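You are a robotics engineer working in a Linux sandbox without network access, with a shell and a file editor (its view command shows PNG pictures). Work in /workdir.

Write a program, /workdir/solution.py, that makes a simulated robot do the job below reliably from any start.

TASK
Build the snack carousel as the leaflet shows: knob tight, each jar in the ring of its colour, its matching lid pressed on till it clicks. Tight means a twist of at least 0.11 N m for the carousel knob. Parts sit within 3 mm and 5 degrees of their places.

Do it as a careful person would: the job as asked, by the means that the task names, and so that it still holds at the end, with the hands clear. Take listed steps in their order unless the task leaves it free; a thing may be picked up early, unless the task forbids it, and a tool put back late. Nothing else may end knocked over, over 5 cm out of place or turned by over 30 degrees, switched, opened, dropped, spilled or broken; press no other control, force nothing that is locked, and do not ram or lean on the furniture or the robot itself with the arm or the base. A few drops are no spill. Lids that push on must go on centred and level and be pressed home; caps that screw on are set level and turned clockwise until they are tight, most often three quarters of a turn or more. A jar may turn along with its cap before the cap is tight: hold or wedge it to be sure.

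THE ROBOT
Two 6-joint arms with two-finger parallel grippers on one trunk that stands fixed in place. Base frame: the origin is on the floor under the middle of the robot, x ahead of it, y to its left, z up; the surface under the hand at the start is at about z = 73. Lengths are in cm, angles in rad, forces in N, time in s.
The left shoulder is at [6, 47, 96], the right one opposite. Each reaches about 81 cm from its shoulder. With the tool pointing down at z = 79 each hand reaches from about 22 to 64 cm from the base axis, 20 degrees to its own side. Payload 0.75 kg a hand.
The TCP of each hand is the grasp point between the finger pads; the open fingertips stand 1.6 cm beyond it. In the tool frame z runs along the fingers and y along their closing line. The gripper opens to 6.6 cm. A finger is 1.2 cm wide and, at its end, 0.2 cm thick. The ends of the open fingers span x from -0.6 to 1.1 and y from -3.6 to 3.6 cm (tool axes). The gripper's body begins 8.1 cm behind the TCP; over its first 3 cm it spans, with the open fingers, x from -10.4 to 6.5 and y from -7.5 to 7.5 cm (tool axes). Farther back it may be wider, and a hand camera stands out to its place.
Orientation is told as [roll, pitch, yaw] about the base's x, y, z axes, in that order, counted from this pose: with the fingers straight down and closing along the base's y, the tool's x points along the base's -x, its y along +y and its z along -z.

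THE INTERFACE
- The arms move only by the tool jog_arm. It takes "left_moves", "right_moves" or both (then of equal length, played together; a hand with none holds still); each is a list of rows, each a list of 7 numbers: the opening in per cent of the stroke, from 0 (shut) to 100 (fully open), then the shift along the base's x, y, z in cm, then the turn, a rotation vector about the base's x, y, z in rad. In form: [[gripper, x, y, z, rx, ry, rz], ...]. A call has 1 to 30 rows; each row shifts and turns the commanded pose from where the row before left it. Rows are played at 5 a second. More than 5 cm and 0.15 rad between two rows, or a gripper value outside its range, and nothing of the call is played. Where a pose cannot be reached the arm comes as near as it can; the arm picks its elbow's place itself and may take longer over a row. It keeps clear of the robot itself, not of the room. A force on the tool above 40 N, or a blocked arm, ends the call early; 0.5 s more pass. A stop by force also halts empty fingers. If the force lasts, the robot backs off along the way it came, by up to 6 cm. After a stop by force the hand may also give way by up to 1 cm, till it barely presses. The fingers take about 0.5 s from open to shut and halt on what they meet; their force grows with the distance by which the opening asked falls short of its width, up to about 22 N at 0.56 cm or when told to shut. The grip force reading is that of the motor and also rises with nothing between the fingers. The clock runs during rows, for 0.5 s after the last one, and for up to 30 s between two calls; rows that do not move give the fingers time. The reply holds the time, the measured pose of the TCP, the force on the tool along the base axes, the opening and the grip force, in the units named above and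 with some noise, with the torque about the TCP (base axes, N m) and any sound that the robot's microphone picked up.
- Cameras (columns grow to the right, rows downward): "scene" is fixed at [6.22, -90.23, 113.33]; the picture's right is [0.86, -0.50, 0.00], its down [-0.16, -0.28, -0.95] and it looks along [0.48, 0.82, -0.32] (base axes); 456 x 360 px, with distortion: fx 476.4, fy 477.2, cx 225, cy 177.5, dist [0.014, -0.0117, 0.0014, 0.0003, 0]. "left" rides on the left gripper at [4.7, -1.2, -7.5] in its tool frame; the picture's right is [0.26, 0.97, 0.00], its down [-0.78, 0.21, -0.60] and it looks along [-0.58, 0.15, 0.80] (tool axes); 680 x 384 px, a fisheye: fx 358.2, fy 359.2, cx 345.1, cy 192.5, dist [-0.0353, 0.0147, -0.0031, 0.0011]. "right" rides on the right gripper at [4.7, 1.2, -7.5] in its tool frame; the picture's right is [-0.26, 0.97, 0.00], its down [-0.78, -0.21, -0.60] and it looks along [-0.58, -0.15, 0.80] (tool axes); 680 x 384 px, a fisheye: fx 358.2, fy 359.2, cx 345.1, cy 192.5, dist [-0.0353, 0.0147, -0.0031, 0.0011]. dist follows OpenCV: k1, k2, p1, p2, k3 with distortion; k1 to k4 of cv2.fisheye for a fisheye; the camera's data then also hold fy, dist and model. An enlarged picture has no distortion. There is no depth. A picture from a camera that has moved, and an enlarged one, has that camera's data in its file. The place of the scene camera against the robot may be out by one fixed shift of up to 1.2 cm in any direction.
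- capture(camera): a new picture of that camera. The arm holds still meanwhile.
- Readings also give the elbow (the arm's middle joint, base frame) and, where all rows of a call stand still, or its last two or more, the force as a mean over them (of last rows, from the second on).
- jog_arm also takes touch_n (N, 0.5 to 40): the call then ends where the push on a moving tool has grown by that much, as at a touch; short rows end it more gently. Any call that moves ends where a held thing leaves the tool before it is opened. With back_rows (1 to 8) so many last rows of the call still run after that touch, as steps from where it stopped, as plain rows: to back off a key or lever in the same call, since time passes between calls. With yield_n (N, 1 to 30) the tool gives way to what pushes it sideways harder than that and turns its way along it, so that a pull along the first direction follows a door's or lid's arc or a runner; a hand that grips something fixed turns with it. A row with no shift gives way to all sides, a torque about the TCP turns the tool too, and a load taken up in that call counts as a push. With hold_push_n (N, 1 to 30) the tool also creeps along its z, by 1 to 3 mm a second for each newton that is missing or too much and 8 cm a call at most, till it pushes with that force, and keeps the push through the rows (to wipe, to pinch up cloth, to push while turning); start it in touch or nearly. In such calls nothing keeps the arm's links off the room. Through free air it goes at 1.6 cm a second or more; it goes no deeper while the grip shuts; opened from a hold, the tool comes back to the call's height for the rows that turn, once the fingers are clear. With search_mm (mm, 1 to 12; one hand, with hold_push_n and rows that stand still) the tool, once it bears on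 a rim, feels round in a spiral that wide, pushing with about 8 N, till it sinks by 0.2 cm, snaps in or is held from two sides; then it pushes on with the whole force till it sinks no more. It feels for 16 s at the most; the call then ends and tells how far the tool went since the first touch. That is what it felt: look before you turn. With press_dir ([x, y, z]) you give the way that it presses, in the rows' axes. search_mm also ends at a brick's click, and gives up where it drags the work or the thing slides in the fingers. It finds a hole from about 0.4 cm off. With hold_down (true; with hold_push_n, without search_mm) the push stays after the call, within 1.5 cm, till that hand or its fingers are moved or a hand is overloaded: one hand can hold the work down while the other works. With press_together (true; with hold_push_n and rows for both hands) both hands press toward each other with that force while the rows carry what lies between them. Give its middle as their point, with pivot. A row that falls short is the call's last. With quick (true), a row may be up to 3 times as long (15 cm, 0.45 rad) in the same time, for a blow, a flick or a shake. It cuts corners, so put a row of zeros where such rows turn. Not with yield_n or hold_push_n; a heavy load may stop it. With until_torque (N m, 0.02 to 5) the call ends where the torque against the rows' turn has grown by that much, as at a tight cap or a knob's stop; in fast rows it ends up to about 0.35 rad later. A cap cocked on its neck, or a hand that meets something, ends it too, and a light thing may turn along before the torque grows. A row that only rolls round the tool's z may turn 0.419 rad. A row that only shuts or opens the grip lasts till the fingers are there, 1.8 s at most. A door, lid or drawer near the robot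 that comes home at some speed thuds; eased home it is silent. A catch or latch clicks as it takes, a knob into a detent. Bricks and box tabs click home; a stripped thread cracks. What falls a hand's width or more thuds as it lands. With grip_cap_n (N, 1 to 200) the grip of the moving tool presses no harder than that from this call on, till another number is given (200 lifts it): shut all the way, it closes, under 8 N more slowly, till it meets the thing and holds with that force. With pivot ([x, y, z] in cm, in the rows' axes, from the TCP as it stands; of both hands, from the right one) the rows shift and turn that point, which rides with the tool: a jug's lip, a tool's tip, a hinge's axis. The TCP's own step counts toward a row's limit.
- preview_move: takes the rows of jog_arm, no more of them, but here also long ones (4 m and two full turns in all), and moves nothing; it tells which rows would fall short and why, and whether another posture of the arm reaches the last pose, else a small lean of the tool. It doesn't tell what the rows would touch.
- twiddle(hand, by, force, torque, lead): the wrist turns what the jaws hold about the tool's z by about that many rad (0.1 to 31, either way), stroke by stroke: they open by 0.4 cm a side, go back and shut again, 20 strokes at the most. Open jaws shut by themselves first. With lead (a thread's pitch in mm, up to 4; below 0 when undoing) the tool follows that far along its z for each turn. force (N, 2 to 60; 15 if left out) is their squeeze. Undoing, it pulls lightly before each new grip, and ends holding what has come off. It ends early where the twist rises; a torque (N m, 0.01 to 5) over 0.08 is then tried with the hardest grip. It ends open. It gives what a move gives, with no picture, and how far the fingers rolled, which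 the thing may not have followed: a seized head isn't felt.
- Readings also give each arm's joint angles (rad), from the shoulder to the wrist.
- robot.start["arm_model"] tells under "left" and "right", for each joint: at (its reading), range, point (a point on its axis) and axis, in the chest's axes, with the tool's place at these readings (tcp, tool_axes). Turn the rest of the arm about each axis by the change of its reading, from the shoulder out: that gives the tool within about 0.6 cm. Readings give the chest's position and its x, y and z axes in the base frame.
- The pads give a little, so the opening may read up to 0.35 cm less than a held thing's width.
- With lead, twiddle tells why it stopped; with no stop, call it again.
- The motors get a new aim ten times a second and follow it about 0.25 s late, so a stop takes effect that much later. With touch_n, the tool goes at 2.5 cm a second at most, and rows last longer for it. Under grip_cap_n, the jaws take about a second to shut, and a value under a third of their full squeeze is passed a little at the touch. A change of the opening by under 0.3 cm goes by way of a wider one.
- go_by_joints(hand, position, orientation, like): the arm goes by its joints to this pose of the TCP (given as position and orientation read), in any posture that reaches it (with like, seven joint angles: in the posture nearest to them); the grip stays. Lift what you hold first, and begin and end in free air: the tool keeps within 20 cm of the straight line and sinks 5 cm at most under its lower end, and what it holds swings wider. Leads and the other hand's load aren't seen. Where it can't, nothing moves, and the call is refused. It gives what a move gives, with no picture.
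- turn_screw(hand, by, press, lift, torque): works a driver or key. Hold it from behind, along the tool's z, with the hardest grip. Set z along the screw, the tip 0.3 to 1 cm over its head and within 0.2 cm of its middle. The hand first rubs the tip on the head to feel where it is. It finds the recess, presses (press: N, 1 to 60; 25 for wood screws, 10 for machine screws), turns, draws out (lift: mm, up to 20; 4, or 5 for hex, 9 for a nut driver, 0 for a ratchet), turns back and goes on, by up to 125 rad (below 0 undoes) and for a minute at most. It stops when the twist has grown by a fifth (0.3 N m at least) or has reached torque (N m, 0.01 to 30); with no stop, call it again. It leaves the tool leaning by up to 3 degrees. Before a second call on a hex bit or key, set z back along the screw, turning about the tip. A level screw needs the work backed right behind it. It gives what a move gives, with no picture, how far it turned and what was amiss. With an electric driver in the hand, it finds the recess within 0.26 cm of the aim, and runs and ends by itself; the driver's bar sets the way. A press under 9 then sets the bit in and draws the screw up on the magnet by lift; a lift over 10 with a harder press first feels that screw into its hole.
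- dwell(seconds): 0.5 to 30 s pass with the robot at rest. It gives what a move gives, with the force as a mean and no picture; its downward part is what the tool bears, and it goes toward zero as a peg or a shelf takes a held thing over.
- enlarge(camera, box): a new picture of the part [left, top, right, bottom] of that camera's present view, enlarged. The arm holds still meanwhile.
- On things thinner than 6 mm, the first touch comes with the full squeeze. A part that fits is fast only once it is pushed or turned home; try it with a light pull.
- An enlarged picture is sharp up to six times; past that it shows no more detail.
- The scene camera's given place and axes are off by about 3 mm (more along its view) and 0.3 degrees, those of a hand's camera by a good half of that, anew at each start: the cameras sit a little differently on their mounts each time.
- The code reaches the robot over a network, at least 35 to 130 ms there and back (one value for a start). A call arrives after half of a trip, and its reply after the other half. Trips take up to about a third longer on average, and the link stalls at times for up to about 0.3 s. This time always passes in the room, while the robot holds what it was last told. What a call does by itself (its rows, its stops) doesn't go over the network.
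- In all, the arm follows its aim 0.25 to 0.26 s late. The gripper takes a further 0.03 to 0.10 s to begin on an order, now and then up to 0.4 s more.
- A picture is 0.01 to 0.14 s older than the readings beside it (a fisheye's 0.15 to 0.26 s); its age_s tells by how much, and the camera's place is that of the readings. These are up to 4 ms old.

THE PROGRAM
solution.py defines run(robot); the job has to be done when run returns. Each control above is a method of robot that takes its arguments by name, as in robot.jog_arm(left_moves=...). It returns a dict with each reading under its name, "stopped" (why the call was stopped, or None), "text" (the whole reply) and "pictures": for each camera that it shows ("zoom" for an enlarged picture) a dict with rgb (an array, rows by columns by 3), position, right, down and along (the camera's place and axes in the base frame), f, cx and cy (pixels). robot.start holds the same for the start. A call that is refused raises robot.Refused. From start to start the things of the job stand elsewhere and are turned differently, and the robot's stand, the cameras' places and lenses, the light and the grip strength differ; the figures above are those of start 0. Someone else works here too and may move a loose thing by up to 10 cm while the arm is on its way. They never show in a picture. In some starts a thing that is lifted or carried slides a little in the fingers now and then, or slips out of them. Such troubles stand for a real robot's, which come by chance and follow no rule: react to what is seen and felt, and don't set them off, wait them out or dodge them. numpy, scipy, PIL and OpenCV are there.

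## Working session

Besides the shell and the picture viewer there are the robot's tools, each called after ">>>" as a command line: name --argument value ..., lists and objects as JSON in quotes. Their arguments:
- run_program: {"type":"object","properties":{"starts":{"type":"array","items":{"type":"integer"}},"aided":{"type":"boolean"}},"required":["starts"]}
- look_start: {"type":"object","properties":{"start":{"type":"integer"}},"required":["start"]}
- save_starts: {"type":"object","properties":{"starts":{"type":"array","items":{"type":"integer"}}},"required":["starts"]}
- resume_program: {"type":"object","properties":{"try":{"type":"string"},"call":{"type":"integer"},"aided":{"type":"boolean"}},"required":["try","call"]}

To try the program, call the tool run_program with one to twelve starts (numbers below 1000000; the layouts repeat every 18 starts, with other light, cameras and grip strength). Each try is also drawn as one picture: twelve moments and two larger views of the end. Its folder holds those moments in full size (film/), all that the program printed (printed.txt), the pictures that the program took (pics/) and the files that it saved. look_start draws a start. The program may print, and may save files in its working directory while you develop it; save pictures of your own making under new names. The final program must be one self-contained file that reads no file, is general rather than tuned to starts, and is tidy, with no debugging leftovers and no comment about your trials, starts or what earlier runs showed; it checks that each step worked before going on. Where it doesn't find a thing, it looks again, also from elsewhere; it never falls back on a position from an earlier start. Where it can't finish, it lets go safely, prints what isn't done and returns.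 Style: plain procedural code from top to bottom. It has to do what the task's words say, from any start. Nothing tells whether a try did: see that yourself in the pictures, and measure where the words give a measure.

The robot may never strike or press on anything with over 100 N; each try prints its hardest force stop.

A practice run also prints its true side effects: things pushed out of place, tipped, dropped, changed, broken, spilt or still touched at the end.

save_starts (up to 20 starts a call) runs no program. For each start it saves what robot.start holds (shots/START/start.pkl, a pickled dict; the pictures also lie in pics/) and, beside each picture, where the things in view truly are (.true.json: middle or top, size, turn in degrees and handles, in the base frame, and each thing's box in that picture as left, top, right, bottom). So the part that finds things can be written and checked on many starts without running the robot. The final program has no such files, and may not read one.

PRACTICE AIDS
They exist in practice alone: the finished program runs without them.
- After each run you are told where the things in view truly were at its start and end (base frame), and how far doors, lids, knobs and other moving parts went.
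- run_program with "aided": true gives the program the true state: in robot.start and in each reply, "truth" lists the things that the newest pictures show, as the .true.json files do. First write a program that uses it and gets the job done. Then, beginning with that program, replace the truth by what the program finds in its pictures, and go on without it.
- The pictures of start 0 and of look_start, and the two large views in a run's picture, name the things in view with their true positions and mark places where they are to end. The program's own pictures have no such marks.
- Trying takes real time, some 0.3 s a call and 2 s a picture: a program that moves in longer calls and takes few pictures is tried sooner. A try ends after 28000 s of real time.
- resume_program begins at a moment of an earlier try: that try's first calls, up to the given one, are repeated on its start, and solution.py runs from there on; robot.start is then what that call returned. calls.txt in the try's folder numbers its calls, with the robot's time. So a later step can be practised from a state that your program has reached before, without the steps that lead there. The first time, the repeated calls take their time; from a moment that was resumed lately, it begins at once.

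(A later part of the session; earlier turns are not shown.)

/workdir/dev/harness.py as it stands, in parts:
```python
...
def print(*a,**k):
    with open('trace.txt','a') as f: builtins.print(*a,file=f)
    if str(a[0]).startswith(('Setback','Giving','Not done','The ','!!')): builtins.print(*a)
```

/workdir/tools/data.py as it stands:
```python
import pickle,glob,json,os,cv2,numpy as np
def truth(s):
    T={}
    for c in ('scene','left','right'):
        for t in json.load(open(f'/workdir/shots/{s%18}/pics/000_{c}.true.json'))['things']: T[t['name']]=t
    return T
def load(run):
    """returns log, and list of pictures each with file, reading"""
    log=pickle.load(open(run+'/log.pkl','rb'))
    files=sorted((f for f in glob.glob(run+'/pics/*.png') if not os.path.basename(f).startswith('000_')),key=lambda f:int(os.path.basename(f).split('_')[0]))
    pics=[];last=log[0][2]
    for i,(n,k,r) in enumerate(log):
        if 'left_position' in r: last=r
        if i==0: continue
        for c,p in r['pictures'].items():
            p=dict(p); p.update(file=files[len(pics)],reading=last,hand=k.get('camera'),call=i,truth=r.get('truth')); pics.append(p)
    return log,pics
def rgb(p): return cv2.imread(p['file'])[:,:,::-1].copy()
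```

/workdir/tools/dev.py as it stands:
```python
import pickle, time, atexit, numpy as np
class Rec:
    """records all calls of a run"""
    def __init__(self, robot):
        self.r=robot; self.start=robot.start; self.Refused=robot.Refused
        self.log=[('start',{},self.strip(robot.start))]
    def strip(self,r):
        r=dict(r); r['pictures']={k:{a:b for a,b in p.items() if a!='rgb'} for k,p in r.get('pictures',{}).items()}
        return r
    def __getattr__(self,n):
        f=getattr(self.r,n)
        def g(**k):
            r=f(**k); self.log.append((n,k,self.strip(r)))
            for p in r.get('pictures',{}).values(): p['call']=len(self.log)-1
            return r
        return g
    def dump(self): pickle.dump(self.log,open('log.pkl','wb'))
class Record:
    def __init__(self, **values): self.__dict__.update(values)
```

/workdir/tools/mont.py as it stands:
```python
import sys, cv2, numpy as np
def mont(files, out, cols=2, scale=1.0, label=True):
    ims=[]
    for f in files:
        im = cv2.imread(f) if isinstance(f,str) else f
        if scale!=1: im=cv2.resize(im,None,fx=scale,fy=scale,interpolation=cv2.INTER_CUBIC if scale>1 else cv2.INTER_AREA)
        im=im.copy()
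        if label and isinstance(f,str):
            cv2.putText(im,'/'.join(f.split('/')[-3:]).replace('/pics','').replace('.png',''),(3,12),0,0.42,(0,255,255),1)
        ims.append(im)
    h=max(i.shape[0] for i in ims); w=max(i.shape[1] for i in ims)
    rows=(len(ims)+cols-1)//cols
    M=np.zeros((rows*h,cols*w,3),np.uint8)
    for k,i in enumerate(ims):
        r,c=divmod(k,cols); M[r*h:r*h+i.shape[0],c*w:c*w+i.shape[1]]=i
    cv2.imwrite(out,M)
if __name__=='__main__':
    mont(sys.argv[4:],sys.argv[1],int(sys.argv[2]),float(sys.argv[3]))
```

```bash
cd /workdir && cat src/04b_finding.py
```

```text
# ---------------------------------------------------------- finding things

def beyond_board(job, place):
    """How far outside the board's edge a place lies, and the way outward."""
    board = where(job, job.things["board"])
    local = (inv(board) @ np.r_[place, 1])[:2]
    beyond = np.abs(local) - BOARD[:2]
    outward = np.sign(local) * (np.maximum(beyond, 0) + 1e-3 * (beyond == beyond.max()))
    return box_distance(beyond), board[:3, :2] @ unit(outward)


def stances(job, thing, place):
    """The poses in which the thing can stand near this place, each with its doubt."""
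    beyond, outward = beyond_board(job, place)
    radius = thing.drums[0, 2]
    found = []
    if beyond < 1.5:
        found.append((make_pose([*place[:2], TABLE_HEIGHT + BOARD[2]]), doubt_of(1.5, 0.01, 0.06, 0.1)))
    if beyond > radius - 1.5:
        found.append((make_pose([*place[:2], TABLE_HEIGHT]), doubt_of(1.5, 0.01, 0.06, 0.1)))
    if -2 < beyond < radius + 1.5 and radius > 2:
        slant = BOARD[2] / (radius + np.clip(beyond, 0, radius))
        pose = make_pose([*place[:2], TABLE_HEIGHT + radius * slant], turn(slant * np.cross(UP, outward)))
        found.append((pose, doubt_of(1.5, 0.06, 0.2, 0.1)))
    return found


def fallen_stances(job, thing, place):
    """The thing on its side, pointing every way, and on its head."""
    radius, height = size_of(thing)
    spot = make_pose([*place[:2], TABLE_HEIGHT + BOARD[2] * (beyond_board(job, place)[0] < 0)])
    on_side = make_pose(radius * UP, turn(np.pi / 2 * LEFT)) @ raised(-height / 2)
    doubt = doubt_of(1.5, 0.25 if thing.kind == "knob" else 0.05, 0.2, 0.4)
    found = [(spot @ spun(angle) @ on_side, doubt) for angle in np.arange(6) * np.pi / 3]
    return found + [(spot @ raised(height) @ OVERTURNED, doubt_of(1.5, 0.01, 0.1, 0.1))] * (thing.kind != "column")


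def patches(job, picture, paint, height, least_area):
    """Where, at this height over the table, patches of a paint lie that no known thing explains."""
    mask = (picture.paints[list(PAINTS).index(paint)] > 0.5) & picture.open
    mask = cv2.morphologyEx(mask.astype(np.uint8), cv2.MORPH_CLOSE, np.ones((5, 5)))
    _, _, stats, middles = cv2.connectedComponentsWithStats(mask)
    camera = camera_of(picture.arm, job.state)
    rays = rays_through(picture, middles[1:])
    distances = (camera[2, 3] - TABLE_HEIGHT - 0.6 - height) / np.maximum(-rays @ camera[2, :3], 0.01)
    places = carry(camera, rays * distances[:, None])
    areas = stats[1:, cv2.CC_STAT_AREA] * (distances / picture.focal[0]) ** 2
    keep = (areas > least_area) & (np.abs(places[:, :2] - [52, 0]) < [32.5, 61]).all(1)
    keep &= ~behind([pair for pair in others_in(job, picture, None) if size_of(pair[0])[0] < 5], 200 * rays, 0)
    keep &= distance_to_leaflet(job, np.linspace(camera[:3, 3], places, 20), -LEAFLET_LEAST).min(0) > -1
    return places[keep][np.argsort(-areas[keep])[:4]]


def guesses(job, picture, thing, fallen):
    """Poses in the room, with their doubts, where the thing might be."""
    if thing.kind == "turntable":
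        rings = [(np.r_[spot, 0], place) for spot, colour in zip(RING_PLACES, COLOURS)
                 for place in patches(job, picture, colour, 1, 1)]
        found = []
        for i, (spot, place) in enumerate(rings):
            for other_spot, other_place in rings[:i]:
                if abs(norm(place - other_place) / (norm(spot - other_spot) + 1e-6) - 1) < 0.2:
                    yaw = spun(heading(place - other_place) - heading(spot - other_spot))
                    middle = (place + other_place - yaw[:3, :3] @ (spot + other_spot)) / 2
                    votes = sum(max(2.5 - norm(middle + yaw[:3, :3] @ s - p), 0) for s, p in rings)
                    found += [(votes, pose @ yaw, doubt) for pose, doubt in stances(job, thing, middle)]
        return [guess[1:] for guess in sorted(found, key=lambda guess: -guess[0])[:2]]
    height = {"jar": 3, "column": 3, "knob": 2}.get(thing.kind, 1)
    places = patches(job, picture, thing.paints[0], height, 40 if thing.kind == "base" else 2)
    return [guess for place in places for guess in (fallen_stances if fallen else stances)(job, thing, place)]


def middle_of(thing, pose):
    return pose[:3, 3] + pose[:3, 2] * size_of(thing)[1] / 2


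def worth_of(thing, match, fit):
    """How surely this is the thing: its paints and edges agree, a lid is plain and snacks are lumpy."""
    limits = {"lid": ([0.62, 0.8], [0.5, 1]), "jar": ([0.72, 0.88], [1, 0.2])}.get(thing.kind, ([0], [1]))
    return match.score * fit.score * np.interp(match.evenness, *limits)


def try_guess(job, picture, thing, pose, doubt):
    """Fits the thing near a guessed pose, and keeps the place as a hunch. Gives the fit with its worth, or None."""
    camera = camera_of(picture.arm, job.state)
    others, expected = others_in(job, picture, thing), inv(camera) @ pose
    spread = turned_spread(camera[:3, :3].T, np.maximum(doubt, doubt_of(0.25, 0.015)))
    match = match_shape(picture, others, thing, expected, spread)
    plain = match.score > 0.3 and match.whole > (0.75 if size_of(thing)[0] < 5 else 0.45)
    fit = fit_outline(job, picture, others, thing, match.pose, expected, spread, 4) if plain else None
    if fit:
        fit.thing, fit.guess, fit.doubt, fit.match = thing, pose, doubt, match
        fit.place = middle_of(thing, camera @ fit.pose)
        fit.worth = worth_of(thing, match, fit) - (tilt_of(pose) > 1) * (0.03 if thing.known else 0.1)
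    thing.hunches.append((max(fit.worth if fit else 0, 0.2 * match.score), middle_of(thing, camera @ match.pose)))
    return fit


def is_taken(job, thing, place):
    """Whether another thing is known to stand at this place."""
    return any(norm((middle_of(other, where(job, other)) - place)[:2]) < size_of(other)[0] + size_of(thing)[0] - 1
               for other in job.things.values() if not is_lost(other) and other is not thing and other.kind != "board"
               and (other.carrier is None or other.done and thing.kind != "base"))


def candidates(job, picture, thing):
    """Fits of the thing wherever its paint shows: upright and, unless one of those is sure, fallen over."""
    fits = [try_guess(job, picture, thing, *guess) for guess in guesses(job, picture, thing, False)]
    if is_lost(thing) and thing.kind in ("jar", "column", "knob") and not any(fit and fit.worth > 0.55 for fit in fits):
        fits += [try_guess(job, picture, thing, *guess) for guess in guesses(job, picture, thing, True)]
    return filter(None, fits)


def search(job, picture, things):
    """Looks for these things all over the picture. Takes in those that show more plainly than before."""
    fits = [fit for thing in things for fit in candidates(job, picture, thing)]
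    found = []
    for fit in sorted(fits, key=lambda fit: -fit.worth):
        thing = fit.thing
        least = max(LEAST_WORTH[thing.kind], 0 if is_lost(thing) else thing.worth + 0.04)
        if fit.worth > least and thing.name not in found and not is_taken(job, thing, fit.place):
            pose = make_pose((fit.place - middle_of(thing, fit.guess)) * [1, 1, 0]) @ fit.guess
            near_edge = -2 < beyond_board(job, pose[:3, 3])[0] < thing.drums[0, 2] + 1
            put(job, thing, None, pose, fit.doubt + near_edge * doubt_of(0, 0.06 * (thing.drums[0, 2] > 2), 0.4))
            take_in(job, picture, thing, fit)
            thing.worth = fit.worth
            found.append(thing.name)
    return found


def fit_near(job, picture, thing, doubt, paint_weight, wanted):
    """Fits a known thing near where it should be. Gives the match and the fit, each None if there is none."""
    expected, spread = expect(job, picture, thing, doubt)
    unsure, small = np.sqrt(np.trace(spread[:3, :3])), size_of(thing)[0] < 5
    if unsure > 2 and not (thing.kind == "board" or wanted and thing.carrier) or (
            small and expected[2, 3] < 0.2 * norm(expected[:3, 3])):
        return None, None
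    others = others_in(job, picture, thing)
    match = match_shape(picture, others, thing, expected, 2 * spread + np.diag(doubt_of(0.07, 0.003) ** 2),
                        9 if unsure > 0.7 or wanted else 6, paint_weight)
    by_edges = match.shown < 0.25
    if by_edges and thing is not picture.arm.held and (unsure > 0.7 or small and not wanted):
        return None, None
    if thing.kind == "turntable" and thing.done:
        others = [(other, match.pose @ inv(expected) @ pose if other.done else pose) for other, pose in others]
    fit = fit_outline(job, picture, others, thing, match.pose, expected, spread, 12 if unsure > 2 else 4)
    painted = not by_edges and (match.score > 0.2 or wanted and match.cover > 0.6)
    least = 0.3 if painted else 0.42 if by_edges or thing is picture.arm.held else 0.55 if wanted else 1
    if not fit or fit.surprise > 30 or fit.score < max(least, 0.48 * (unsure > 2 and wanted)):
        return match, None
    fit.doubt, fit.match = doubt, match
    return match, fit


def track(job, picture, thing, doubts=()):
    """Finds a known thing again, with the best of these doubts. Tells whether it did; None if it is out of view."""
    close = thing.carrier is not None and norm(seen_pose(picture, thing, job.state)[:3, 3]) < 20
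    tries = [fit_near(job, picture, thing, doubt, weight, bool(doubts))
             for doubt in doubts or [0.0] for weight in ([1, 0.25] if doubts or close else [1])]
    if thing.kind == "turntable" and thing.done and not any(fit and fit.score > 0.54 for _, fit in tries):
        tries.append(fit_near(job, picture, thing, doubt_of(0.6, 0.01, 0, 0.15), 1, True))
    fits = [fit for _, fit in tries if fit]
    if not fits:
        match = tries[0][0]
        return False if match and (min(match.shown, match.whole) > 0.7 or doubts and match.shown > 0.25) else None
    fit = max(fits, key=lambda fit: fit.score + 0.3 * fit.match.cover - 0.003 * fit.surprise - 0.07 * norm(fit.doubt))
    loosen(job, loose_slot(thing), fit.doubt)
    take_in(job, picture, thing, fit)
    if fit.match.whole > 0.75:
        thing.worth = max(thing.worth, worth_of(thing, fit.match, fit))
    return True


def is_lost(thing):
    return not thing.known or thing.misses > 0


def lose(job, thing):
    """Notes that the thing has to be looked for, beginning under where it was."""
    put(job, thing, None, make_pose([*where(job, thing)[:2, 3], TABLE_HEIGHT + BOARD[2]]), doubt_of(5, 0))
    thing.misses, thing.done = 1, False


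def note_rest(job, thing):
    """A thing that stands clear of the board's edge is level, on the board or on the table."""
    pose = where(job, thing)
    beyond = beyond_board(job, pose[:3, 3])[0]
    if tilt_of(pose) < 0.12 and not -1.2 < beyond < thing.drums[0, 2] + 0.5:
        floor = TABLE_HEIGHT + BOARD[2] * (beyond < 0)
        if abs(pose[2, 3] - floor) < 0.6:
            believe(job, lambda state: pose_of(thing, state)[..., [0, 1, 2], [2, 2, 3]] - [0, 0, floor],
                    [0.002, 0.002, 0.03])
            thing.resting = True


def fit_fingers(job, picture, arm):
    """Finds the open fingers in the picture, which tells how the camera sits on the hand."""
    expected, spread = expect(job, picture, arm)
    unsure = np.sqrt(spread[0, 0])
    shifts = unsure * grid(*[[0, -1.7, 1.7] if unsure > 0.05 else [0]] * 3)
    fits = [fit_outline(job, picture, [], arm, pose, expected, spread, 50 * unsure)
            for pose in make_pose(shifts) @ expected]
    fit = max(filter(None, fits), key=lambda fit: fit.score)
    if fit.score > 0.78:
        take_in(job, picture, arm, fit)


def study(job, arm, shot, wanted=None, doubts=(0.0,)):
    """Takes in a picture: tracks the known things, the wanted one most keenly, and searches for the lost ones."""
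    tool = reported_camera(shot) @ inv(arm.camera)
    arm.camera_shifts.append((tool - links(arm, arm.joints)[2])[:3, 3])
    refine_joints(arm, make_pose(-np.median(arm.camera_shifts, 0)) @ tool)
    forget(job, arm.slot[PLAY], ARM_DOUBT[PLAY])
    loosen(job, arm.slot, ARM_DRIFT)
    picture = new_picture(job, arm, shot)
    if arm.opening > STROKE - 0.05:
        fit_fingers(job, picture, arm)
    seen = []
    for thing in sorted(job.things.values(), key=lambda thing: thing is not arm.held):
        found = track(job, picture, thing, doubts if thing is wanted else ()) if thing.known else None
        if found is not None:
            thing.misses = 0 if found or thing.carrier or thing.kind == "board" else thing.misses + 1
            seen += [thing.name] * found
    for kinds in (["base", "turntable"], ["lid", "jar"], ["bearing", "column", "knob"]):
        if np.trace(expect(job, picture, job.things["board"])[1][:3, :3]) < 1.5:
            things = [thing for thing in job.things.values() if thing.kind in kinds and not thing.carrier
                      and (is_lost(thing) or job.surveying and thing.worth < 0.55)]
            seen += search(job, picture, things)
    for thing in map(job.things.get, seen):
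        if thing.carrier is None and not thing.resting:
            note_rest(job, thing)
    job.carousel_seen |= any(name == "base" or job.things[name].done for name in seen)
    return seen


def look(job, arm, wanted=None, doubts=(0.0,)):
    """Takes a picture with this hand's camera. Gives the names of the things seen."""
    return study(job, arm, job.robot.capture(camera=arm.name)["pictures"][arm.name], wanted, doubts)
```

```bash
cd /workdir && cat src/04_vision.py; cat dev/harness.py dev/inject.py dev/res.py tools/fake.py
```

```text
# ---------------------------------------------------------------- pictures
# Points, rays and poses are in the camera's frame here.

def new_picture(job, arm, shot):
    rgb = shot["rgb"].astype(np.float32) / 255
    if arm.balance is None:
        hue, saturation, value = cv2.split(cv2.cvtColor(rgb, cv2.COLOR_RGB2HSV))
        wood = (hue > 18) & (hue < 58) & (saturation > 0.28) & (saturation < 0.6) & (value > 0.45)
        if wood.mean() > 0.05:
            arm.balance = WOOD_RGB / np.median(rgb[wood], 0)
    balanced = cv2.GaussianBlur(rgb, (0, 0), 0.6) * np.float32(1 if arm.balance is None else arm.balance)
    hue, saturation, value = cv2.split(cv2.cvtColor(balanced, cv2.COLOR_RGB2HSV))
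    channels = (np.where(hue > 340, hue - 360, hue), saturation, value)
    paints = [np.prod([np.clip(np.minimum((channel - a) / (b - a), (d - channel) / (d - c)), 0, 1)
                       for channel, (a, b, c, d) in zip(channels, limits)], 0)
              for limits in [*PAINTS.values(), YELLOW_IN_GLARE]]
    paints[1] = np.maximum(paints[1], paints.pop())
    picture = Record(arm=arm, focal=np.array([shot["f"], shot["fy"]]), centre=np.array([shot["cx"], shot["cy"]]),
                     lens=np.r_[np.array(shot["dist"])[::-1], 1], size=np.array(value.shape[::-1]), value=value,
                     smooth=cv2.GaussianBlur(np.sqrt(rgb), (0, 0), 0.7), paints=np.array(paints))
    rays = rays_through(picture, grid(*[np.arange(1.5, length, 4) for length in picture.size]))
    covered = behind_fingers(job, arm, 100 * rays).reshape(picture.size // 4).T
    picture.open = ~np.kron(covered, np.ones((4, 4), bool))
    picture.open[:3] = picture.open[-3:] = picture.open[:, :3] = picture.open[:, -3:] = False
    picture.edge_gaps = edge_gaps(picture.smooth)
    return picture


def edge_gaps(image):
    """For each of eight directions, how far each pixel is from an edge that runs that way."""
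    rates = np.array([cv2.Sobel(image, cv2.CV_32F, *order) for order in ((1, 0), (0, 1))])
    across, down = np.take_along_axis(rates, np.square(rates).sum(0).argmax(-1)[None, ..., None], -1)[..., 0]
    edges = cv2.Canny(np.int16(1000 * across), np.int16(1000 * down), 70, 140, L2gradient=True) > 0
    runs = np.arctan2(across, -down) * 8 / np.pi
    return np.array([cv2.distanceTransform(np.uint8(~edges | (np.abs((runs - way + 4) % 8 - 4) > 0.9)), cv2.DIST_L2, 3)
                     for way in range(8)])


def project(picture, points):
    out = np.hypot(points[..., 0], points[..., 1]) + 1e-9
    angle = np.arctan2(out, points[..., 2])
    scale = angle * np.polyval(picture.lens, angle * angle) / out
    return points[..., :2] * scale[..., None] * picture.focal + picture.centre


def rays_through(picture, pixels):
    flat = (pixels - picture.centre) / picture.focal
    angle = bent = norm(flat, axis=-1, keepdims=True)
    for _ in range(4):
        angle = bent / np.polyval(picture.lens, angle * angle)
    return np.concatenate([unit(flat) * np.sin(angle), np.cos(angle)], -1)


def cells_of(picture, points):
    pixels = np.clip(project(picture, points) + 0.5, 0, picture.size - 1).astype(int)
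    return pixels[..., 1], pixels[..., 0]


def behind_fingers(job, arm, points, margin=0.1):
    """Whether a finger, taken as a wedge with five faces, hides each point."""
    mount = mount_of(arm, job.state)
    x, y, z = np.vstack([mount[:3, 3], carry(mount, points)]).T
    back = FINGERTIP - z
    covered = np.zeros(len(points), bool)
    for side in (-1, 1):
        out = side * y - arm.opening / 2
        beyond = np.array([-back, .104 * back - out, out - .51 - .4 * back,
                           -.13 - .37 * back - x, x - .76 - .23 * back]) - margin
        eye, change = beyond[:, :1], beyond[:, 1:] - beyond[:, :1] + 1e-12
        enter = np.where(change < 0, -eye / change, 0).max(0)
        leave = np.where(change > 0, -eye / change, 1).min(0)
        covered |= np.maximum(enter, 0) < np.minimum(leave, 1)
    return covered


def cast(thing, pose, rays, grow=0.0):
    """How far each ray goes till it meets each drum of the thing; inf where it misses."""
    eye, rays = inv(pose)[:3, 3], rays @ pose[:3, :3] + 1e-9
    x, y, outer, inner, low, high = thing.drums.T[..., None]
    flat = rays[:, 0] ** 2 + rays[:, 1] ** 2
    middle = ((x - eye[0]) * rays[:, 0] + (y - eye[1]) * rays[:, 1]) / flat
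    miss = (x - eye[0]) ** 2 + (y - eye[1]) ** 2 - middle ** 2 * flat
    through, hollow = (np.sqrt(np.maximum(radius ** 2 - miss, 0) / flat)
                       for radius in (outer + grow, np.maximum(inner - grow, 0) * (inner > 0)))
    ends = (low - grow - eye[2]) / rays[:, 2], (high + grow - eye[2]) / rays[:, 2]
    enter = np.maximum(np.minimum(*ends), middle - through)
    enter = np.where(np.abs(enter - middle) < hollow, middle + hollow, enter)
    return np.where((0 < enter) & (enter < np.minimum(np.maximum(*ends), middle + through)), enter, np.inf)


def seen_pose(picture, thing, state):
    return inv(camera_of(picture.arm, state)) @ pose_of(thing, state)


def others_in(job, picture, thing):
    to_camera = inv(camera_of(picture.arm, job.state))
    return [(other, to_camera @ where(job, other)) for other in job.things.values()
            if other.known and not other.misses and other is not thing and other.kind != "board"]


def behind(others, points, grow=0.1):
    covered = np.zeros(len(points), bool)
    for other, pose in others:
        covered |= cast(other, pose, unit(points), grow).min(0) < norm(points, axis=1)
    return covered


def size_of(thing):
    """Radius and height."""
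    return (BOARD[0], 0) if thing.kind == "board" else (thing.drums[:, 2].max(), thing.drums[:, 5].max())


def marks_of(thing, pose):
    """Points on and round the thing, and a paint for each: it has it (1), lacks it (-1) or is a snack (0)."""
    numbers = list(PAINTS)
    if thing.kind == "board":
        points = grid(np.arange(-21, 22, 2.8), np.arange(-42, 43, 2.8), [0])
        roles = np.where((np.abs(points) < BOARD).all(1), 1, -1)
        return carry(pose, points), np.full(len(points), numbers.index("wood")), roles
    radius, height = size_of(thing)
    height = 2 if thing.kind == "base" else height
    middle = pose[:3, 3] + pose[:3, 2] * height / 2
    count = 56 if thing.kind == "turntable" else 24
    angles = np.linspace(-1.25, 1.25, count) * np.arcsin(min(np.hypot(radius, height / 2) / norm(middle), 0.85))
    across = unit(np.cross(middle, [0.1, 1, 0]))
    rays = turn(grid(angles, angles) @ [across, np.cross(unit(middle), across)]) @ unit(middle)
    depths = cast(thing, pose, rays)
    hit = np.isfinite(depths.min(0))
    paint = np.array([numbers.index(name) + 1 if name else 0 for name in thing.paints])[depths.argmin(0)] * hit
    nearby = cv2.dilate(paint.reshape(count, count).astype(np.uint8), np.ones((5, 5))).ravel()
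    roles = np.where(paint > 0, 1, np.where((nearby > 0) & (hit == (thing.kind == "turntable")), -1, 0))
    keep = (roles != 0) | (hit & (thing.kind == "jar"))
    points = rays * np.where(hit, depths.min(0), norm(middle))[:, None]
    return points[keep], np.where(paint > 0, paint, nearby)[keep] - 1, roles[keep]


def match_shape(picture, others, thing, pose, spread, rounds=6, paint_weight=1.0):
    """Tries poses round this one. Gives the best, how well its paints agree and how much of it shows."""
    points, paint, roles = marks_of(thing, pose)
    rim, along = outline(picture, thing, pose)
    if not (roles > 0).any() or not len(rim):
        return Record(pose=pose, score=0, cover=0, shown=0, whole=0)
    unhidden = ~behind(others, points * np.where(roles < 0, 1.3, 1)[:, None], 0)
    rim_unhidden = ~behind(others, carry(pose, rim), 0)
    runs = heading(project(picture, carry(pose, rim + 0.01 * along)) - project(picture, carry(pose, rim)))
    ways = np.round(runs * 8 / np.pi).astype(int) % 8
    firmness = inv(spread + 1e-9 * np.eye(6))
    draw = np.random.default_rng(0)
    best = np.zeros((1, 6))
    for _ in range(rounds):
        count = int(np.clip(35 * np.trace(spread[:3, :3]), 160, 2000))
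        scatter = draw.multivariate_normal(np.zeros(6), spread, count, check_valid="ignore")
        steps = np.vstack([np.zeros(6), best, np.resize(best, scatter.shape) + scatter])
        poses = nudge(pose, steps)
        rows, columns = cells_of(picture, carry(poses, rim))
        blur = max(1.5, 0.35 * np.hypot(rows.std(0), columns.std(0)).mean())
        on = picture.open[rows, columns] & rim_unhidden
        nearness = (on / (1 + (picture.edge_gaps[ways, rows, columns] / blur) ** 2)).sum(1) / (on.sum(1) + 8)
        rows, columns = cells_of(picture, carry(poses @ inv(pose), points))
        shown, painted = picture.open[rows, columns] & unhidden, picture.paints[paint, rows, columns]
        on, off = shown & (roles > 0), shown & (roles < 0)
        covers = (painted * on).sum(1) / (on.sum(1) + 0.05 * (roles > 0).sum() + 1)
        scores = covers - (painted * off).sum(1) / (off.sum(1) + 1)
        order = np.argsort(0.004 * (steps @ firmness * steps).sum(1) - paint_weight * scores - nearness)
        best, spread = steps[order[:4]], 0.45 * np.cov(steps[order[:16]].T) + 0.08 * spread
    top = order[0]
    shades = picture.value[rows[top], columns[top]][shown[top] & (roles == (thing.kind != "jar"))]
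    dim, bright = np.percentile(np.r_[shades, 1], [30, 85])
    return Record(pose=poses[top], score=scores[top], cover=covers[top], evenness=dim / bright,
                  shown=on[[0, top]].sum(1).min() / (roles > 0).sum(), whole=shown[top].mean())


def segments(ends, gap):
    """Points and directions along straight edges."""
    points = [np.linspace(a, b, int(norm(b - a) / gap) + 3)[1:-1] for a, b in ends]
    directions = [np.tile(unit(b - a), (len(run), 1)) for run, (a, b) in zip(points, ends)]
    return np.vstack(points), np.vstack(directions)


def outline(picture, thing, pose):
    """Points and directions along the edges of the thing that face the camera, in its own frame."""
    eye = inv(pose)[:3, 3]
    if thing.kind == "board":
        corners = np.array([[1, 1, 0], [-1, 1, 0], [-1, -1, 0], [1, -1, 0], [1, 1, 0]]) * BOARD
        return segments([(a, b) for a, b in zip(corners, corners[1:]) if (a + b) @ (eye - a) < 0], 0.8)
    if thing.kind == "arm":
        corners = np.array([[-2.05, .55, -3.6], [-.133, .01, 1.6], [.8, .58, 1.4], [1.79, 2.32, -3.2]])
        corners = (corners + thing.opening / 2 * LEFT) * [[[1, 1, 1]], [[1, -1, 1]]]
        return segments(corners.reshape(4, 2, 3), 0.2)
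    points, directions = [np.zeros((0, 3))], [np.zeros((0, 3))]
    for (x, y, outer, inner, low, high), edges in zip(thing.drums, thing.edges):
        near = heading(eye - [x, y, 0])
        half = np.arccos(min(1, outer / np.hypot(eye[0] - x, eye[1] - y)))
        gap = max(4 * norm(eye - [x, y, high]) / picture.focal[0], outer / 14)
        for key, radius, height, first, last in (
                ("t", outer, high, -np.pi, np.pi), ("b", outer, low, -half, half if eye[2] > low else 2 * np.pi - half),
                ("h", inner, high, -1.2, 1.2 if "f" in edges else 5), ("f", inner, low, 2, 2 * np.pi - 2)):
            if key in edges:
                a = near + np.arange(first + gap / radius / 2, last, gap / radius)
                points.append(np.c_[x + radius * np.cos(a), y + radius * np.sin(a), height + 0 * a])
                directions.append(np.c_[-np.sin(a), np.cos(a), 0 * a])
        for a in (near - half, near + half) if "s" in edges and half > 0 else ():
            heights = np.arange(low + gap / 2, high, 1.4 * gap)
            points.append(grid([x + outer * np.cos(a)], [y + outer * np.sin(a)], heights))
            directions.append(np.tile(UP, (len(heights), 1)))
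    points, directions = np.vstack(points), np.vstack(directions)
    shown = ~behind([(thing, pose)], carry(pose, points), -0.02)
    return points[shown], directions[shown]


def find_edges(picture, points, directions, reach):
    """Looks across the outline at each point: the edge's offset in pixels, its strength, pixels per cm."""
    pixels = project(picture, points)
    along = unit(project(picture, points + 0.01 * directions) - pixels)
    across = along[:, ::-1] * [-1, 1]
    steps = np.arange(-np.ceil(reach) - 1.5, np.ceil(reach) + 1.6, 0.5)
    profile = 0
    for shift in (-1.3, 0, 1.3):
        spots = np.float32((pixels + shift * along)[:, None] + steps[:, None] * across[:, None])
        profile += cv2.remap(picture.smooth, spots, None, cv2.INTER_LINEAR, borderMode=cv2.BORDER_REPLICATE) / 3
    slope = norm(profile[:, 2:] - profile[:, :-2], axis=2)
    trio = np.array([slope[:, :-2], slope[:, 1:-1], slope[:, 2:]])
    peaks = trio[1] * ((trio[1] >= trio[0]) & (trio[1] > trio[2]))
    best = np.argmax(np.sqrt(peaks) * np.exp(-1.2 * (steps[2:-2] / reach) ** 2), 1)
    before, peak, after = trio[:, np.arange(len(best)), best]
    offsets = steps[2:-2][best] + np.clip((before - after) / np.minimum(before - 2 * peak + after, -1e-9), -1, 1) / 4
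    rates = np.transpose([((project(picture, points + 0.01 * axis) - pixels) * across).sum(1) for axis in np.eye(3)])
    return offsets, np.clip((peaks[np.arange(len(best)), best] - 0.012) / 0.035, 0, 1), 100 * rates


def fit_outline(job, picture, others, thing, pose, expected, spread, reach):
    """Draws the thing's outline from this pose onto the picture's edges, held by what is expected."""
    firmness = inv(spread + 1e-9 * np.eye(6))
    blur = np.hypot(0.6, 0.03 * picture.focal[0] / max(norm(pose[:3, 3]), 8))
    for width in np.r_[np.geomspace(max(reach, 3 * blur), 3 * blur, 4), 3 * blur]:
        points, directions = outline(picture, thing, pose)
        points, directions = carry(pose, points), directions @ pose[:3, :3].T
        pixels = project(picture, points)
        shown = ((pixels > 4) & (pixels < picture.size - 5)).all(1)
        if thing.kind != "arm":
            shown &= ~behind(others, points) & ~behind_fingers(job, picture.arm, points)
        if shown.sum() < 14:
            return None
        offsets, strength, rates = find_edges(picture, points[shown], directions[shown], width)
        slope = np.c_[rates, np.cross(points[shown] - pose[:3, 3], rates)]
        step = np.zeros(6)
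        for _ in range(5):
            agreement = strength / (1 + ((offsets - slope @ step) / (0.45 * width)) ** 2) ** 2
            weighted = slope.T * agreement * min(1, 25 / shown.sum()) / blur ** 2
            step = np.linalg.solve(weighted @ slope + firmness,
                                   weighted @ offsets + firmness @ step_between(pose, expected))
        pose = nudge(pose, step)
    values, vectors = np.linalg.eigh(weighted @ slope + 1e-6 * np.eye(6))
    scale = (vectors * np.sqrt(values)).T
    rest = vectors.T @ weighted @ (offsets - slope @ step) / np.sqrt(values)
    off = scale @ step_between(pose, expected) - rest
    return Record(pose=pose, scale=scale, rest=rest, score=agreement.mean(), shown=shown.mean(),
                  surprise=off @ inv(scale @ spread @ scale.T + np.eye(6)) @ off)


def expect(job, picture, thing, doubt=0.0):
    """Where the camera should see the thing, and the covariance of that, with this doubt added."""
    pose = seen_pose(picture, thing, job.state)
    slope = linearise(lambda state: step_between(pose, seen_pose(picture, thing, state)), job.state)[1]
    added = slope[:, loose_slot(thing)] * doubt
    return pose, slope @ job.spread @ slope.T + added @ added.T


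def take_in(job, picture, thing, fit):
    believe(job, lambda state: step_between(fit.pose, seen_pose(picture, thing, state)) @ fit.scale.T - fit.rest, 1)


def turned_spread(axes, doubt):
    both = np.kron(np.eye(2), axes)
    return both * np.square(doubt) @ both.T


import sys,os,pickle,traceback,time; sys.path.insert(0,'/workdir/tools')
from dev import Rec,Record
np.set_printoptions(precision=2,suppress=True,linewidth=200)
def short(n): return n.replace('carousel ','').replace(' snack','').replace('jar lid','lid').replace(' ring','')
def dev_middle(job,t):
    T=where(job,t);h={'knob':3.3,'lid':2.7,'base':14.2,'board':-.9,'bearing':.9,'turntable':3.9}.get(t.kind) or size_of(t)[1];return T[:3,3]+T[:3,2]*h/2
def ncall(job): return job.robot.first+len(job.robot.log)-1
def save_job(job,name):
    r=job.robot;job.robot=None;pickle.dump(job,open(name,'wb'));job.robot=r
def mark(job,name=''):
    save_job(job,f'jobs/at{ncall(job)}.pkl');print(f'## {name} call {ncall(job)}')
def dev_overlay(job,arm,shot,seen=(),sc=1.5):
    pic=new_picture(job,arm,shot);im=cv2.resize(shot['rgb'][:,:,::-1],None,fx=sc,fy=sc,interpolation=cv2.INTER_CUBIC)
    for t in job.things.values():
        if not t.known: continue
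        T=seen_pose(pic,t,job.state);X=carry(T,outline(pic,t,T)[0]);X=X[X[:,2]>0]
        if len(X): X=X[~behind(others_in(job,pic,t),X,0)&~behind_fingers(job,arm,X,0)]
        for u in project(pic,X): cv2.circle(im,tuple(np.clip(np.round((u+.5)*sc-.5),-9,9999).astype(int)),1,(255,0,255) if t.name in seen else (0,0,255) if t.misses else (255,255,0),-1)
    return im
def look(job,arm,wanted=None,doubts=(0.0,)):
    r=job.robot.capture(camera=arm.name);shot=r['pictures'][arm.name];n=ncall(job)
    job.doubts=doubts;save_job(job,f'jobs/pre{n}.pkl');pickle.dump((arm.name,shot,[wanted.name] if wanted else [],r.get('truth')),open(f'jobs/shot{n}.pkl','wb'))
    seen=job.seen=study(job,arm,shot,wanted,doubts);save_job(job,f'jobs/at{n}.pkl')
    print(f'  look {n}',arm.name[0],' '.join(''.join(w[:2] for w in s.split()) for s in seen),'| miss',[t.name for t in job.things.values() if t.misses])
    return seen
def dev_job(robot,resume=None):
    os.makedirs('jobs',exist_ok=True);robot=Rec(robot);robot.first=0
    if resume is None: return new_job(robot)
    job=pickle.load(open(f'/workdir/runs/{resume[0]}/jobs/go{resume[1]}.pkl','rb'));job.robot=robot;robot.first=resume[1]
    for t in job.things.values(): t.__dict__.setdefault('hunches',[]);t.__dict__.setdefault('sides_tried',[])
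    return job
def last(job): return job.robot.log[-1][2]
def tell(job,arm,what=''):
    r=[r for n,k,r in job.robot.log if 'left_position' in r][-1];known=('left','right','chest','time_s','text','pictures','truth')
    print(f'  {ncall(job)} {what} t={r["time_s"]} lag',step_between(aimed_pose(job,arm),where(job,arm))*[1,1,1,57,57,57],'F',arm.load,'open',arm.opening,r[arm.name+'_gripper_force'],{k:v for k,v in r.items() if not k.startswith(known) and v is not None})
def run(robot):
    job=dev_job(robot,RESUME)
    try: main(job)
    except Exception: traceback.print_exc(file=sys.stdout)
    finally: job.robot.dump()
RESUME=None
def tru(job,*names):
    tr={short(t['name']):t for t in last(job).get('truth',[])};print('    truth',*[f"{n} {tr[n]['centre']} y{tr[n]['yaw']:.0f} t{tr[n]['tilt']}" for n in names if n in tr])

def traced(name,things=()):
    f=globals()[name]
    def g(job,*a,**k):
        arm=next((x for x in a if getattr(x,'kind','')=='arm'),None)
        if name not in('ease_down','slide_down','press_on','check_seated'): print(f'> {name} @{ncall(job)}',*[x.name if hasattr(x,'name') else np.round(np.array(x)/DEGREE) if isinstance(x,(tuple,float)) else '' for x in a])
        if name=='advance': save_job(job,f'jobs/go{ncall(job)}.pkl')
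        r=f(job,*a,**k)
        if name in('bring_over','ease_down','check_seated','slide_down','press_on'):
            t=job.at_work;c=seat_of(job,t)[0];tr={short(x['name']):x for x in last(job).get('truth',[])}
            print(f'< {name} misfit',np.array(misfit(job,t))*[1,1,57.3],'lag %.2f'%held_back(job,arm),job.heard,*(['err',dev_middle(job,t)-dev_middle(job,c)-tr[t.name]['centre']+tr[c.name]['centre'],'tilt',tr[t.name]['tilt']] if t.name in tr and c.name in tr else []))
        return r
    globals()[name]=g
for _n in 'advance recover take bring_over ease_down slide_down press_on tighten check_seated turn_turntable set_aside view_carousel'.split(): traced(_n)
_follow=follow;MOVES=[]
def follow(job,arm,path,speed=1.0,free=True):
    a=links(arm,arm.joints)[2];_follow(job,arm,path,speed,free);b=links(arm,path[-1])[2]
    MOVES.append(np.r_[ncall(job),arm.sign,free,step_between(a,b),step_between(b,links(arm,arm.joints)[2]),b[:3,3]])
    if len(MOVES)%20==0: np.save('moves.npy',np.array(MOVES))
def main(job):
    if RESUME is not None: globals()['survey']=lambda job:None
    build(job)
import builtins
def print(*a,**k):
    with open('trace.txt','a') as f: builtins.print(*a,file=f)
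    if str(a[0]).startswith(('Setback','Giving','Not done','The ','!!')): builtins.print(*a)
DROPS={'bearing':1,'turntable':0,'column':1,'knob':1,'jar':2,'lid':3};DROPPED=set()
_play=play
def play(job,arm,aims):
    t=arm.held
    if t and len(aims)>11 and DROPS[t.kind]>0 and t.name not in DROPPED:
        DROPS[t.kind]-=1;DROPPED.add(t.name);rows=[]
        for k,aim in enumerate(aims[:8]):
            arm.sense=np.clip(arm.sense+(aim-arm.aim)/0.0006,-1,1);command=command_for(arm,aim);step=step_between(arm.command,command)
            rows.append([0.0 if k<6 else float(min(100,100*(t.width+.5)/STROKE))]+step.round(7).tolist());arm.aim,arm.command=aim,command
        job.robot.jog_arm(**{arm.name+'_moves':rows})
        r=job.robot.jog_arm(**{arm.name+'_moves':[[0.0]*7]*4});take_readings(job,r)
        print('!! dropped',t.name,'from',where(job,t)[:3,3],'call',ncall(job))
        return _play(job,arm,[arm.aim])
    return _play(job,arm,aims)
_fit_all=fit_all
def fit_all(job,names):
    try: _fit_all(job,names)
    except Setback as s:
        print('!! GAVE UP',s);withdraw(job)
_take=take
def take(job,arm,thing,way):
    tr=[t for n,k,r in job.robot.log for t in r.get('truth',[]) if short(t['name'])==thing.name]
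    if thing.name in DROPPED and tr: print('   believed',dev_middle(job,thing),'tilt %.0f'%(tilt_of(where(job,thing))/DEGREE),'true',tr[-1]['centre'],tr[-1]['tilt'])
    return _take(job,arm,thing,way)
TRIES=5
RESUME=('029_start105',21);STEPS=STEPS[:4]+[['red jar','blue jar'],['red lid']]
SHIFTS={'column':(6,2),'knob':(-5,6),'red jar':(-3,-7),'blue jar':(6,-4),'red lid':(-7,-2)}
_bo=bring_over
def bring_over(job,arm,az):
    if arm.held.name in SHIFTS:
        b=job.things['base'];b.anchor=make_pose([*SHIFTS.pop(arm.held.name),0])@b.anchor;print('!! base belief shifted')
    return _bo(job,arm,az)
from show import *
def fake_job(s):
    st=pickle.load(open(f'/workdir/shots/{s}/start.pkl','rb'));job=new_job(Record(start=st));TT=true_things(s)
    put(job,job.things['board'],None,make_pose([*TT['board']['centre'][:2],73.9]),doubt_of(0,0))
    for n,t in job.things.items():
        if n=='board': continue
        if n not in TT: print('  no truth',s,n);continue
        c=np.array(TT[n]['centre']);tl=TT[n]['tilt']
        if tl>50: T=make_pose(c,turn(np.pi/2*AHEAD))@raised(-3.5)
        elif tl>3:
            b,o=beyond_board(job,c);T=make_pose(c,turn(tl*DEGREE*np.cross(UP,o)))@raised(-TT[n]['size'][2]/2)
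        else: T=make_pose([*c[:2],TT[n]['foot_top_z'][0]])@spun((TT[n]['yaw']-90)*DEGREE)
        put(job,t,None,T,doubt_of(0,0))
    return job
```

```bash
cd /workdir && ls runs/035_start47113; ls -v runs/035_start47113/pics/*.png | tail -32 | xargs -n1 basename | tr '\n' ' '; tail -75 runs/035_start47113/calls.txt | cut -c1-160 | head -50
```

```text
calls.txt
film
film.png
pics
printed.txt
solution.py
374_right.png 376_right.png 381_right.png 384_right.png 387_right.png 395_right.png 397_right.png 399_right.png 408_right.png 410_right.png 412_right.png 414_right.png 422_right.png 425_right.png 433_right.png 436_right.png 438_right.png 444_right.png 447_right.png 449_right.png 454_right.png 456_right.png 464_right.png 467_right.png 471_right.png 473_right.png 475_right.png 477_right.png 479_right.png 481_right.png 483_right.png 486_right.png 362 784.9 s jog_arm
363 784.9 s capture
364 795.1 s jog_arm
365 795.2 s capture
366 798.1 s jog_arm
367 798.1 s capture
368 800.9 s jog_arm
369 802.1 s jog_arm
370 803.3 s jog_arm
371 804.5 s jog_arm
372 805.9 s jog_arm
373 807.5 s jog_arm
374 814.0 s jog_arm
375 814.0 s capture
376 817.7 s jog_arm
377 817.8 s capture
378 821.2 s jog_arm
379 822.4 s jog_arm
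380 823.6 s jog_arm
381 825.0 s jog_arm
382 826.3 s jog_arm
383 827.7 s jog_arm
384 828.9 s jog_arm
385 828.9 s capture
386 833.2 s jog_arm
387 835.1 s jog_arm
388 835.2 s capture
389 844.5 s jog_arm
390 844.6 s capture
391 847.9 s jog_arm
392 849.0 s jog_arm
393 853.8 s jog_arm
394 856.1 s jog_arm
395 857.5 s jog_arm
396 857.6 s capture
397 865.4 s jog_arm
398 865.4 s capture
399 868.6 s jog_arm
400 868.7 s capture
401 871.7 s jog_arm
402 873.2 s jog_arm
403 874.8 s jog_arm
404 881.6 s jog_arm
405 881.6 s capture
406 885.4 s jog_arm
407 885.5 s capture
408 889.2 s jog_arm
409 890.4 s jog_arm
410 891.6 s jog_arm
411 893.0 s jog_arm
```

```bash
cd /workdir && python3 - <<'E'
import json,glob
for s in range(18):
    L=None;B=None
    for f in glob.glob(f'shots/{s}/pics/*.true.json')+glob.glob(f'shots/{s+18}/pics/*.true.json'):
        d=json.load(open(f))
        d=d if isinstance(d,list) else d.get('things',d)
        for t in d:
            if 'leaflet' in t['name'] : L=t
            if 'board' in t['name']: B=t
    print(s, B and B['centre'], L and {k:L[k] for k in L if k not in('name','box')})
E
grep -E "Giving|Error" tmp/dry_shuffled.txt; grep -c "^==" tmp/dry_shuffled.txt
```

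```text
0 [43.5, 0.0, 73.4] None
1 [43.5, 0.0, 73.4] None
2 [38.5, 5.0, 73.4] None
3 [48.5, 0.0, 73.4] None
4 [48.5, 5.0, 73.4] None
5 [43.5, 0.0, 73.4] None
6 [48.5, 5.0, 73.4] None
7 [43.5, 0.0, 73.4] None
8 [43.5, 0.0, 73.4] None
9 [43.5, 0.0, 73.4] None
10 [43.5, 0.0, 73.4] None
11 [43.5, 0.0, 73.4] None
12 [48.5, 5.0, 73.4] None
13 [43.5, 0.0, 73.4] None
14 [48.5, 5.0, 73.4] None
15 [43.5, 0.0, 73.4] None
16 [43.5, 0.0, 73.4] None
17 [48.5, 5.0, 73.4] None
Giving up: the purple jar could not be fitted.
60
```

```bash
cd /workdir && d=runs/035_start47113/pics; python3 tools/mont.py tmp/a.png 3 0.68 $d/{381,384,387,395,397,399,408,410,412}_right.png; grep -rn "leaflet" tools/*.py | head; grep -l leaflet shots/*/*.json shots/*/pics/*.json 2>/dev/null | head -3
```

```text
(no output)
```

View /workdir/tmp/a.png

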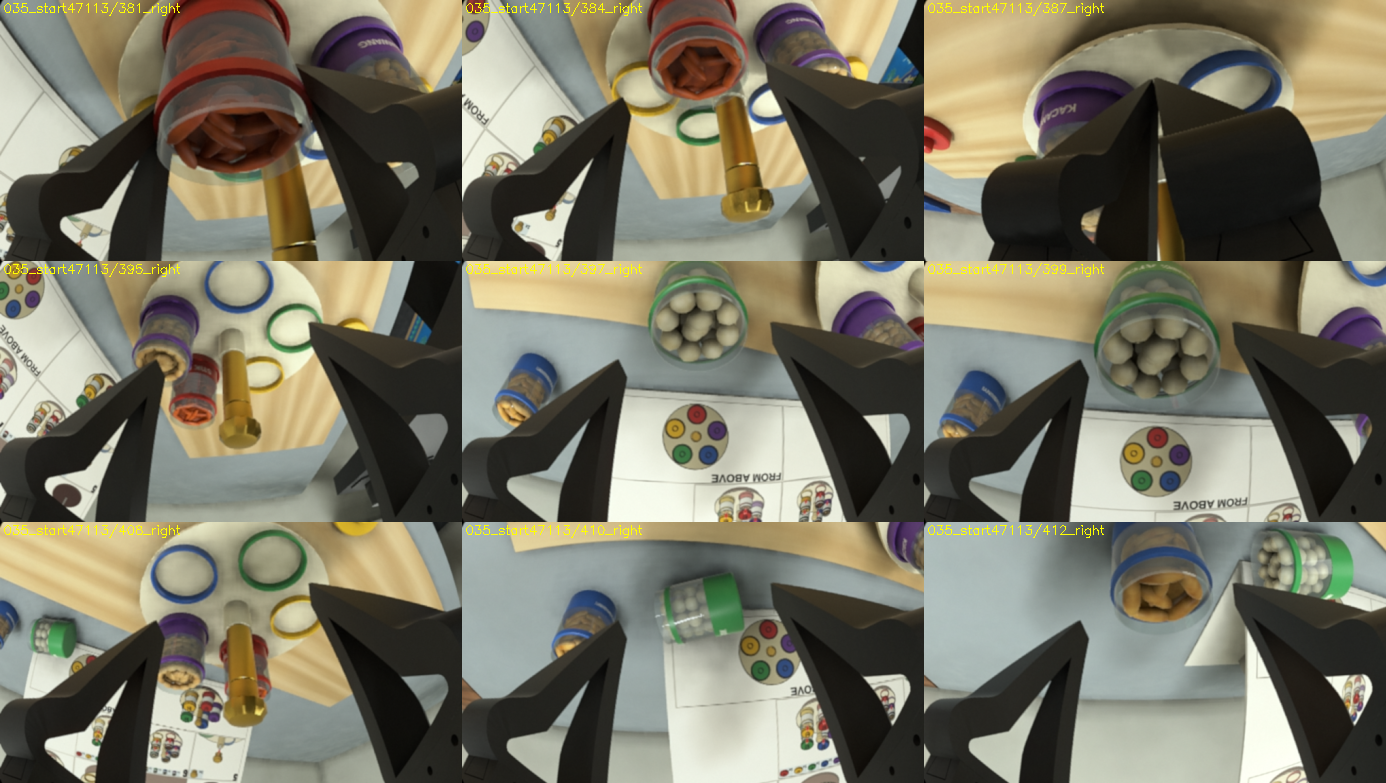

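```bash
cd /workdir; grep -H "slipped" runs/0{1,2,3}*/printed.txt | grep -v "^runs/02[5678]"; ls -d runs/0{21,22,23,24,29,33,34,35}_* | wc -l; grep -il leaflet shots/*/* shots/*/pics/* 2>/dev/null | head -3; ls tools dev; cat tools/show.py | head -40; cat tools/ed.py tools/build.py
```

```text
runs/020_start2/printed.txt:Setback: the turntable slipped out of the fingers.
runs/021_start7/printed.txt:Setback: the green jar slipped out of the fingers.
runs/024_start11/printed.txt:Setback: the purple jar slipped out of the fingers.
runs/029_start113/printed.txt:Setback: the blue jar slipped out of the fingers.
runs/033_start1000/printed.txt:Setback: the green jar slipped out of the fingers.
runs/033_start1008/printed.txt:Setback: the turntable slipped out of the fingers.
runs/035_start47113/printed.txt:Setback: the green jar slipped out of the fingers.
52
dev:
collect.py
e1.py
e2.py
e3.py
e4.py
e5.py
harness.py
inject.py
moves.py
ramps.py
res.py

tools:
__pycache__
basepath.py
bias.py
build.py
calls.py
cands.py
cases.py
colstat.py
crop.py
data.py
dev.py
dims.py
dims2.py
dims3.py
dry.py
ed.py
errfit.py
fake.py
fingers.py
fingers2.py
held_test.py
hunch_test.py
kin.py
lagdata.py
mont.py
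ov.py
pinch.py
plan_test.py
replay.py
rp.py
scores.py
show.py
summ.sh
survey_test.py
tight.py
truepose.py
unused.py
vis.py
import sys; sys.path[:0]=['/workdir/tools','/workdir/tmp']
import numpy as np,cv2,pickle,time
import lib; from lib import *
from data import load,rgb,truth
from mont import mont
np.set_printoptions(precision=2,suppress=True,linewidth=220)
def short(n): return n.replace('carousel ','').replace(' snack','').replace('jar lid','lid').replace(' ring','')
def true_things(s): return {short(n):t for n,t in truth(s).items()}
def middle(job,t):
    T=where(job,t);h={'knob':3.3,'lid':2.7,'base':14.2,'board':-.9,'bearing':.9,'turntable':3.9}.get(t.kind) or size_of(t)[1];return T[:3,3]+T[:3,2]*h/2
def overlay(job,arm,shot,seen=(),sc=1):
    pic=new_picture(job,arm,shot);im=shot['rgb'][:,:,::-1].copy();e=cv2.morphologyEx(pic.open.astype(np.uint8),cv2.MORPH_GRADIENT,np.ones((2,2)))>0;im[e]=im[e]//2+[64,64,0]
    im=cv2.resize(im,None,fx=sc,fy=sc,interpolation=cv2.INTER_CUBIC)
    for t in job.things.values():
        if not t.known: continue
        T=seen_pose(pic,t,job.state);X=carry(T,outline(pic,t,T)[0]);X=X[(X[:,2]>0)&~behind(others_in(job,pic,t),X,0)&~behind_fingers(job,arm,X,0)]
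        for u in project(pic,X): cv2.circle(im,tuple(np.clip(np.round((u+.5)*sc-.5),-9,9999).astype(int)),0 if sc<1.1 else 1,(255,0,255) if t.name in seen else (0,0,255) if t.misses else (255,255,0),-1)
    return im
def errors(job,TT):
    N=[n for n,t in job.things.items() if t.known and n in TT and t.carrier is None];A=np.array([middle(job,job.things[n]) for n in N]);B=np.array([TT[n]['centre'] for n in N]);w=np.ones(len(N))
    for i in range(8):
        a=np.average(A,0,w);b=np.average(B,0,w);z=((B-b)[:,:2]@[1,1j]*np.conj((A-a)[:,:2]@[1,1j])*w).sum();E=(A-a)@spun(np.angle(z))[:3,:3].T+[b[0],b[1],a[2]]-B;w=1/(.04+(E**2).sum(1))
    return dict(zip(N,E))
import re
def sub(f,a,b):
    p='/workdir/'+f;s=open(p).read();assert s.count(a)==1,(f,s.count(a),a[:60]);open(p,'w').write(s.replace(a,b))
def func(f,name,new):
    """replace a top-level function"""
    p='/workdir/'+f;s=open(p).read();m=re.search(r'^def %s\(.*?(?=^def |^# ---|\Z)'%name,s,re.S|re.M);assert m,name
    open(p,'w').write(s[:m.start()]+(new.strip('\n')+'\n\n\n' if new else '')+s[m.end():])
"""build.py [extra files...]: src/0*.py (+ dev extras) -> solution.py ; also tmp/lib.py"""
import sys,glob
src=''.join(open(f).read() for f in sorted(glob.glob('/workdir/src/0*.py'))).rstrip()+'\n'
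open('/workdir/tmp/lib.py','w').write(src)
if sys.argv[1:]!=['lib']:
    open('/workdir/solution.py','w').write(src+''.join('\n\n'+open(f).read() for f in sys.argv[1:]))
```

```bash
cd /workdir && python3 - <<'E'
import json,glob
names=set()
for f in glob.glob('shots/7/pics/*.true.json'):
    d=json.load(open(f))
    d=d if isinstance(d,list) else d.get('things',d)
    for t in d:
        if t['name'] not in names and 'jar' not in t['name'] and 'carousel' not in t['name']: print(t)
        names.add(t['name'])
print(names)
E
```

```text
{'name': 'bearing ring', 'centre': [26.6, 16.8, 74.3], 'size': [4.8, 4.8, 0.9], 'yaw': 15.0, 'tilt': 0, 'foot_top_z': [73.9, 74.8], 'box': [133, 182, 149, 190]}
{'green snack jar', 'purple snack jar', 'yellow jar lid', 'purple jar lid', 'green jar lid', 'bearing ring', 'carousel board', 'carousel column', 'blue snack jar', 'carousel turntable', 'carousel knob', 'red jar lid', 'blue jar lid', 'red snack jar', 'carousel base', 'yellow snack jar'}
```

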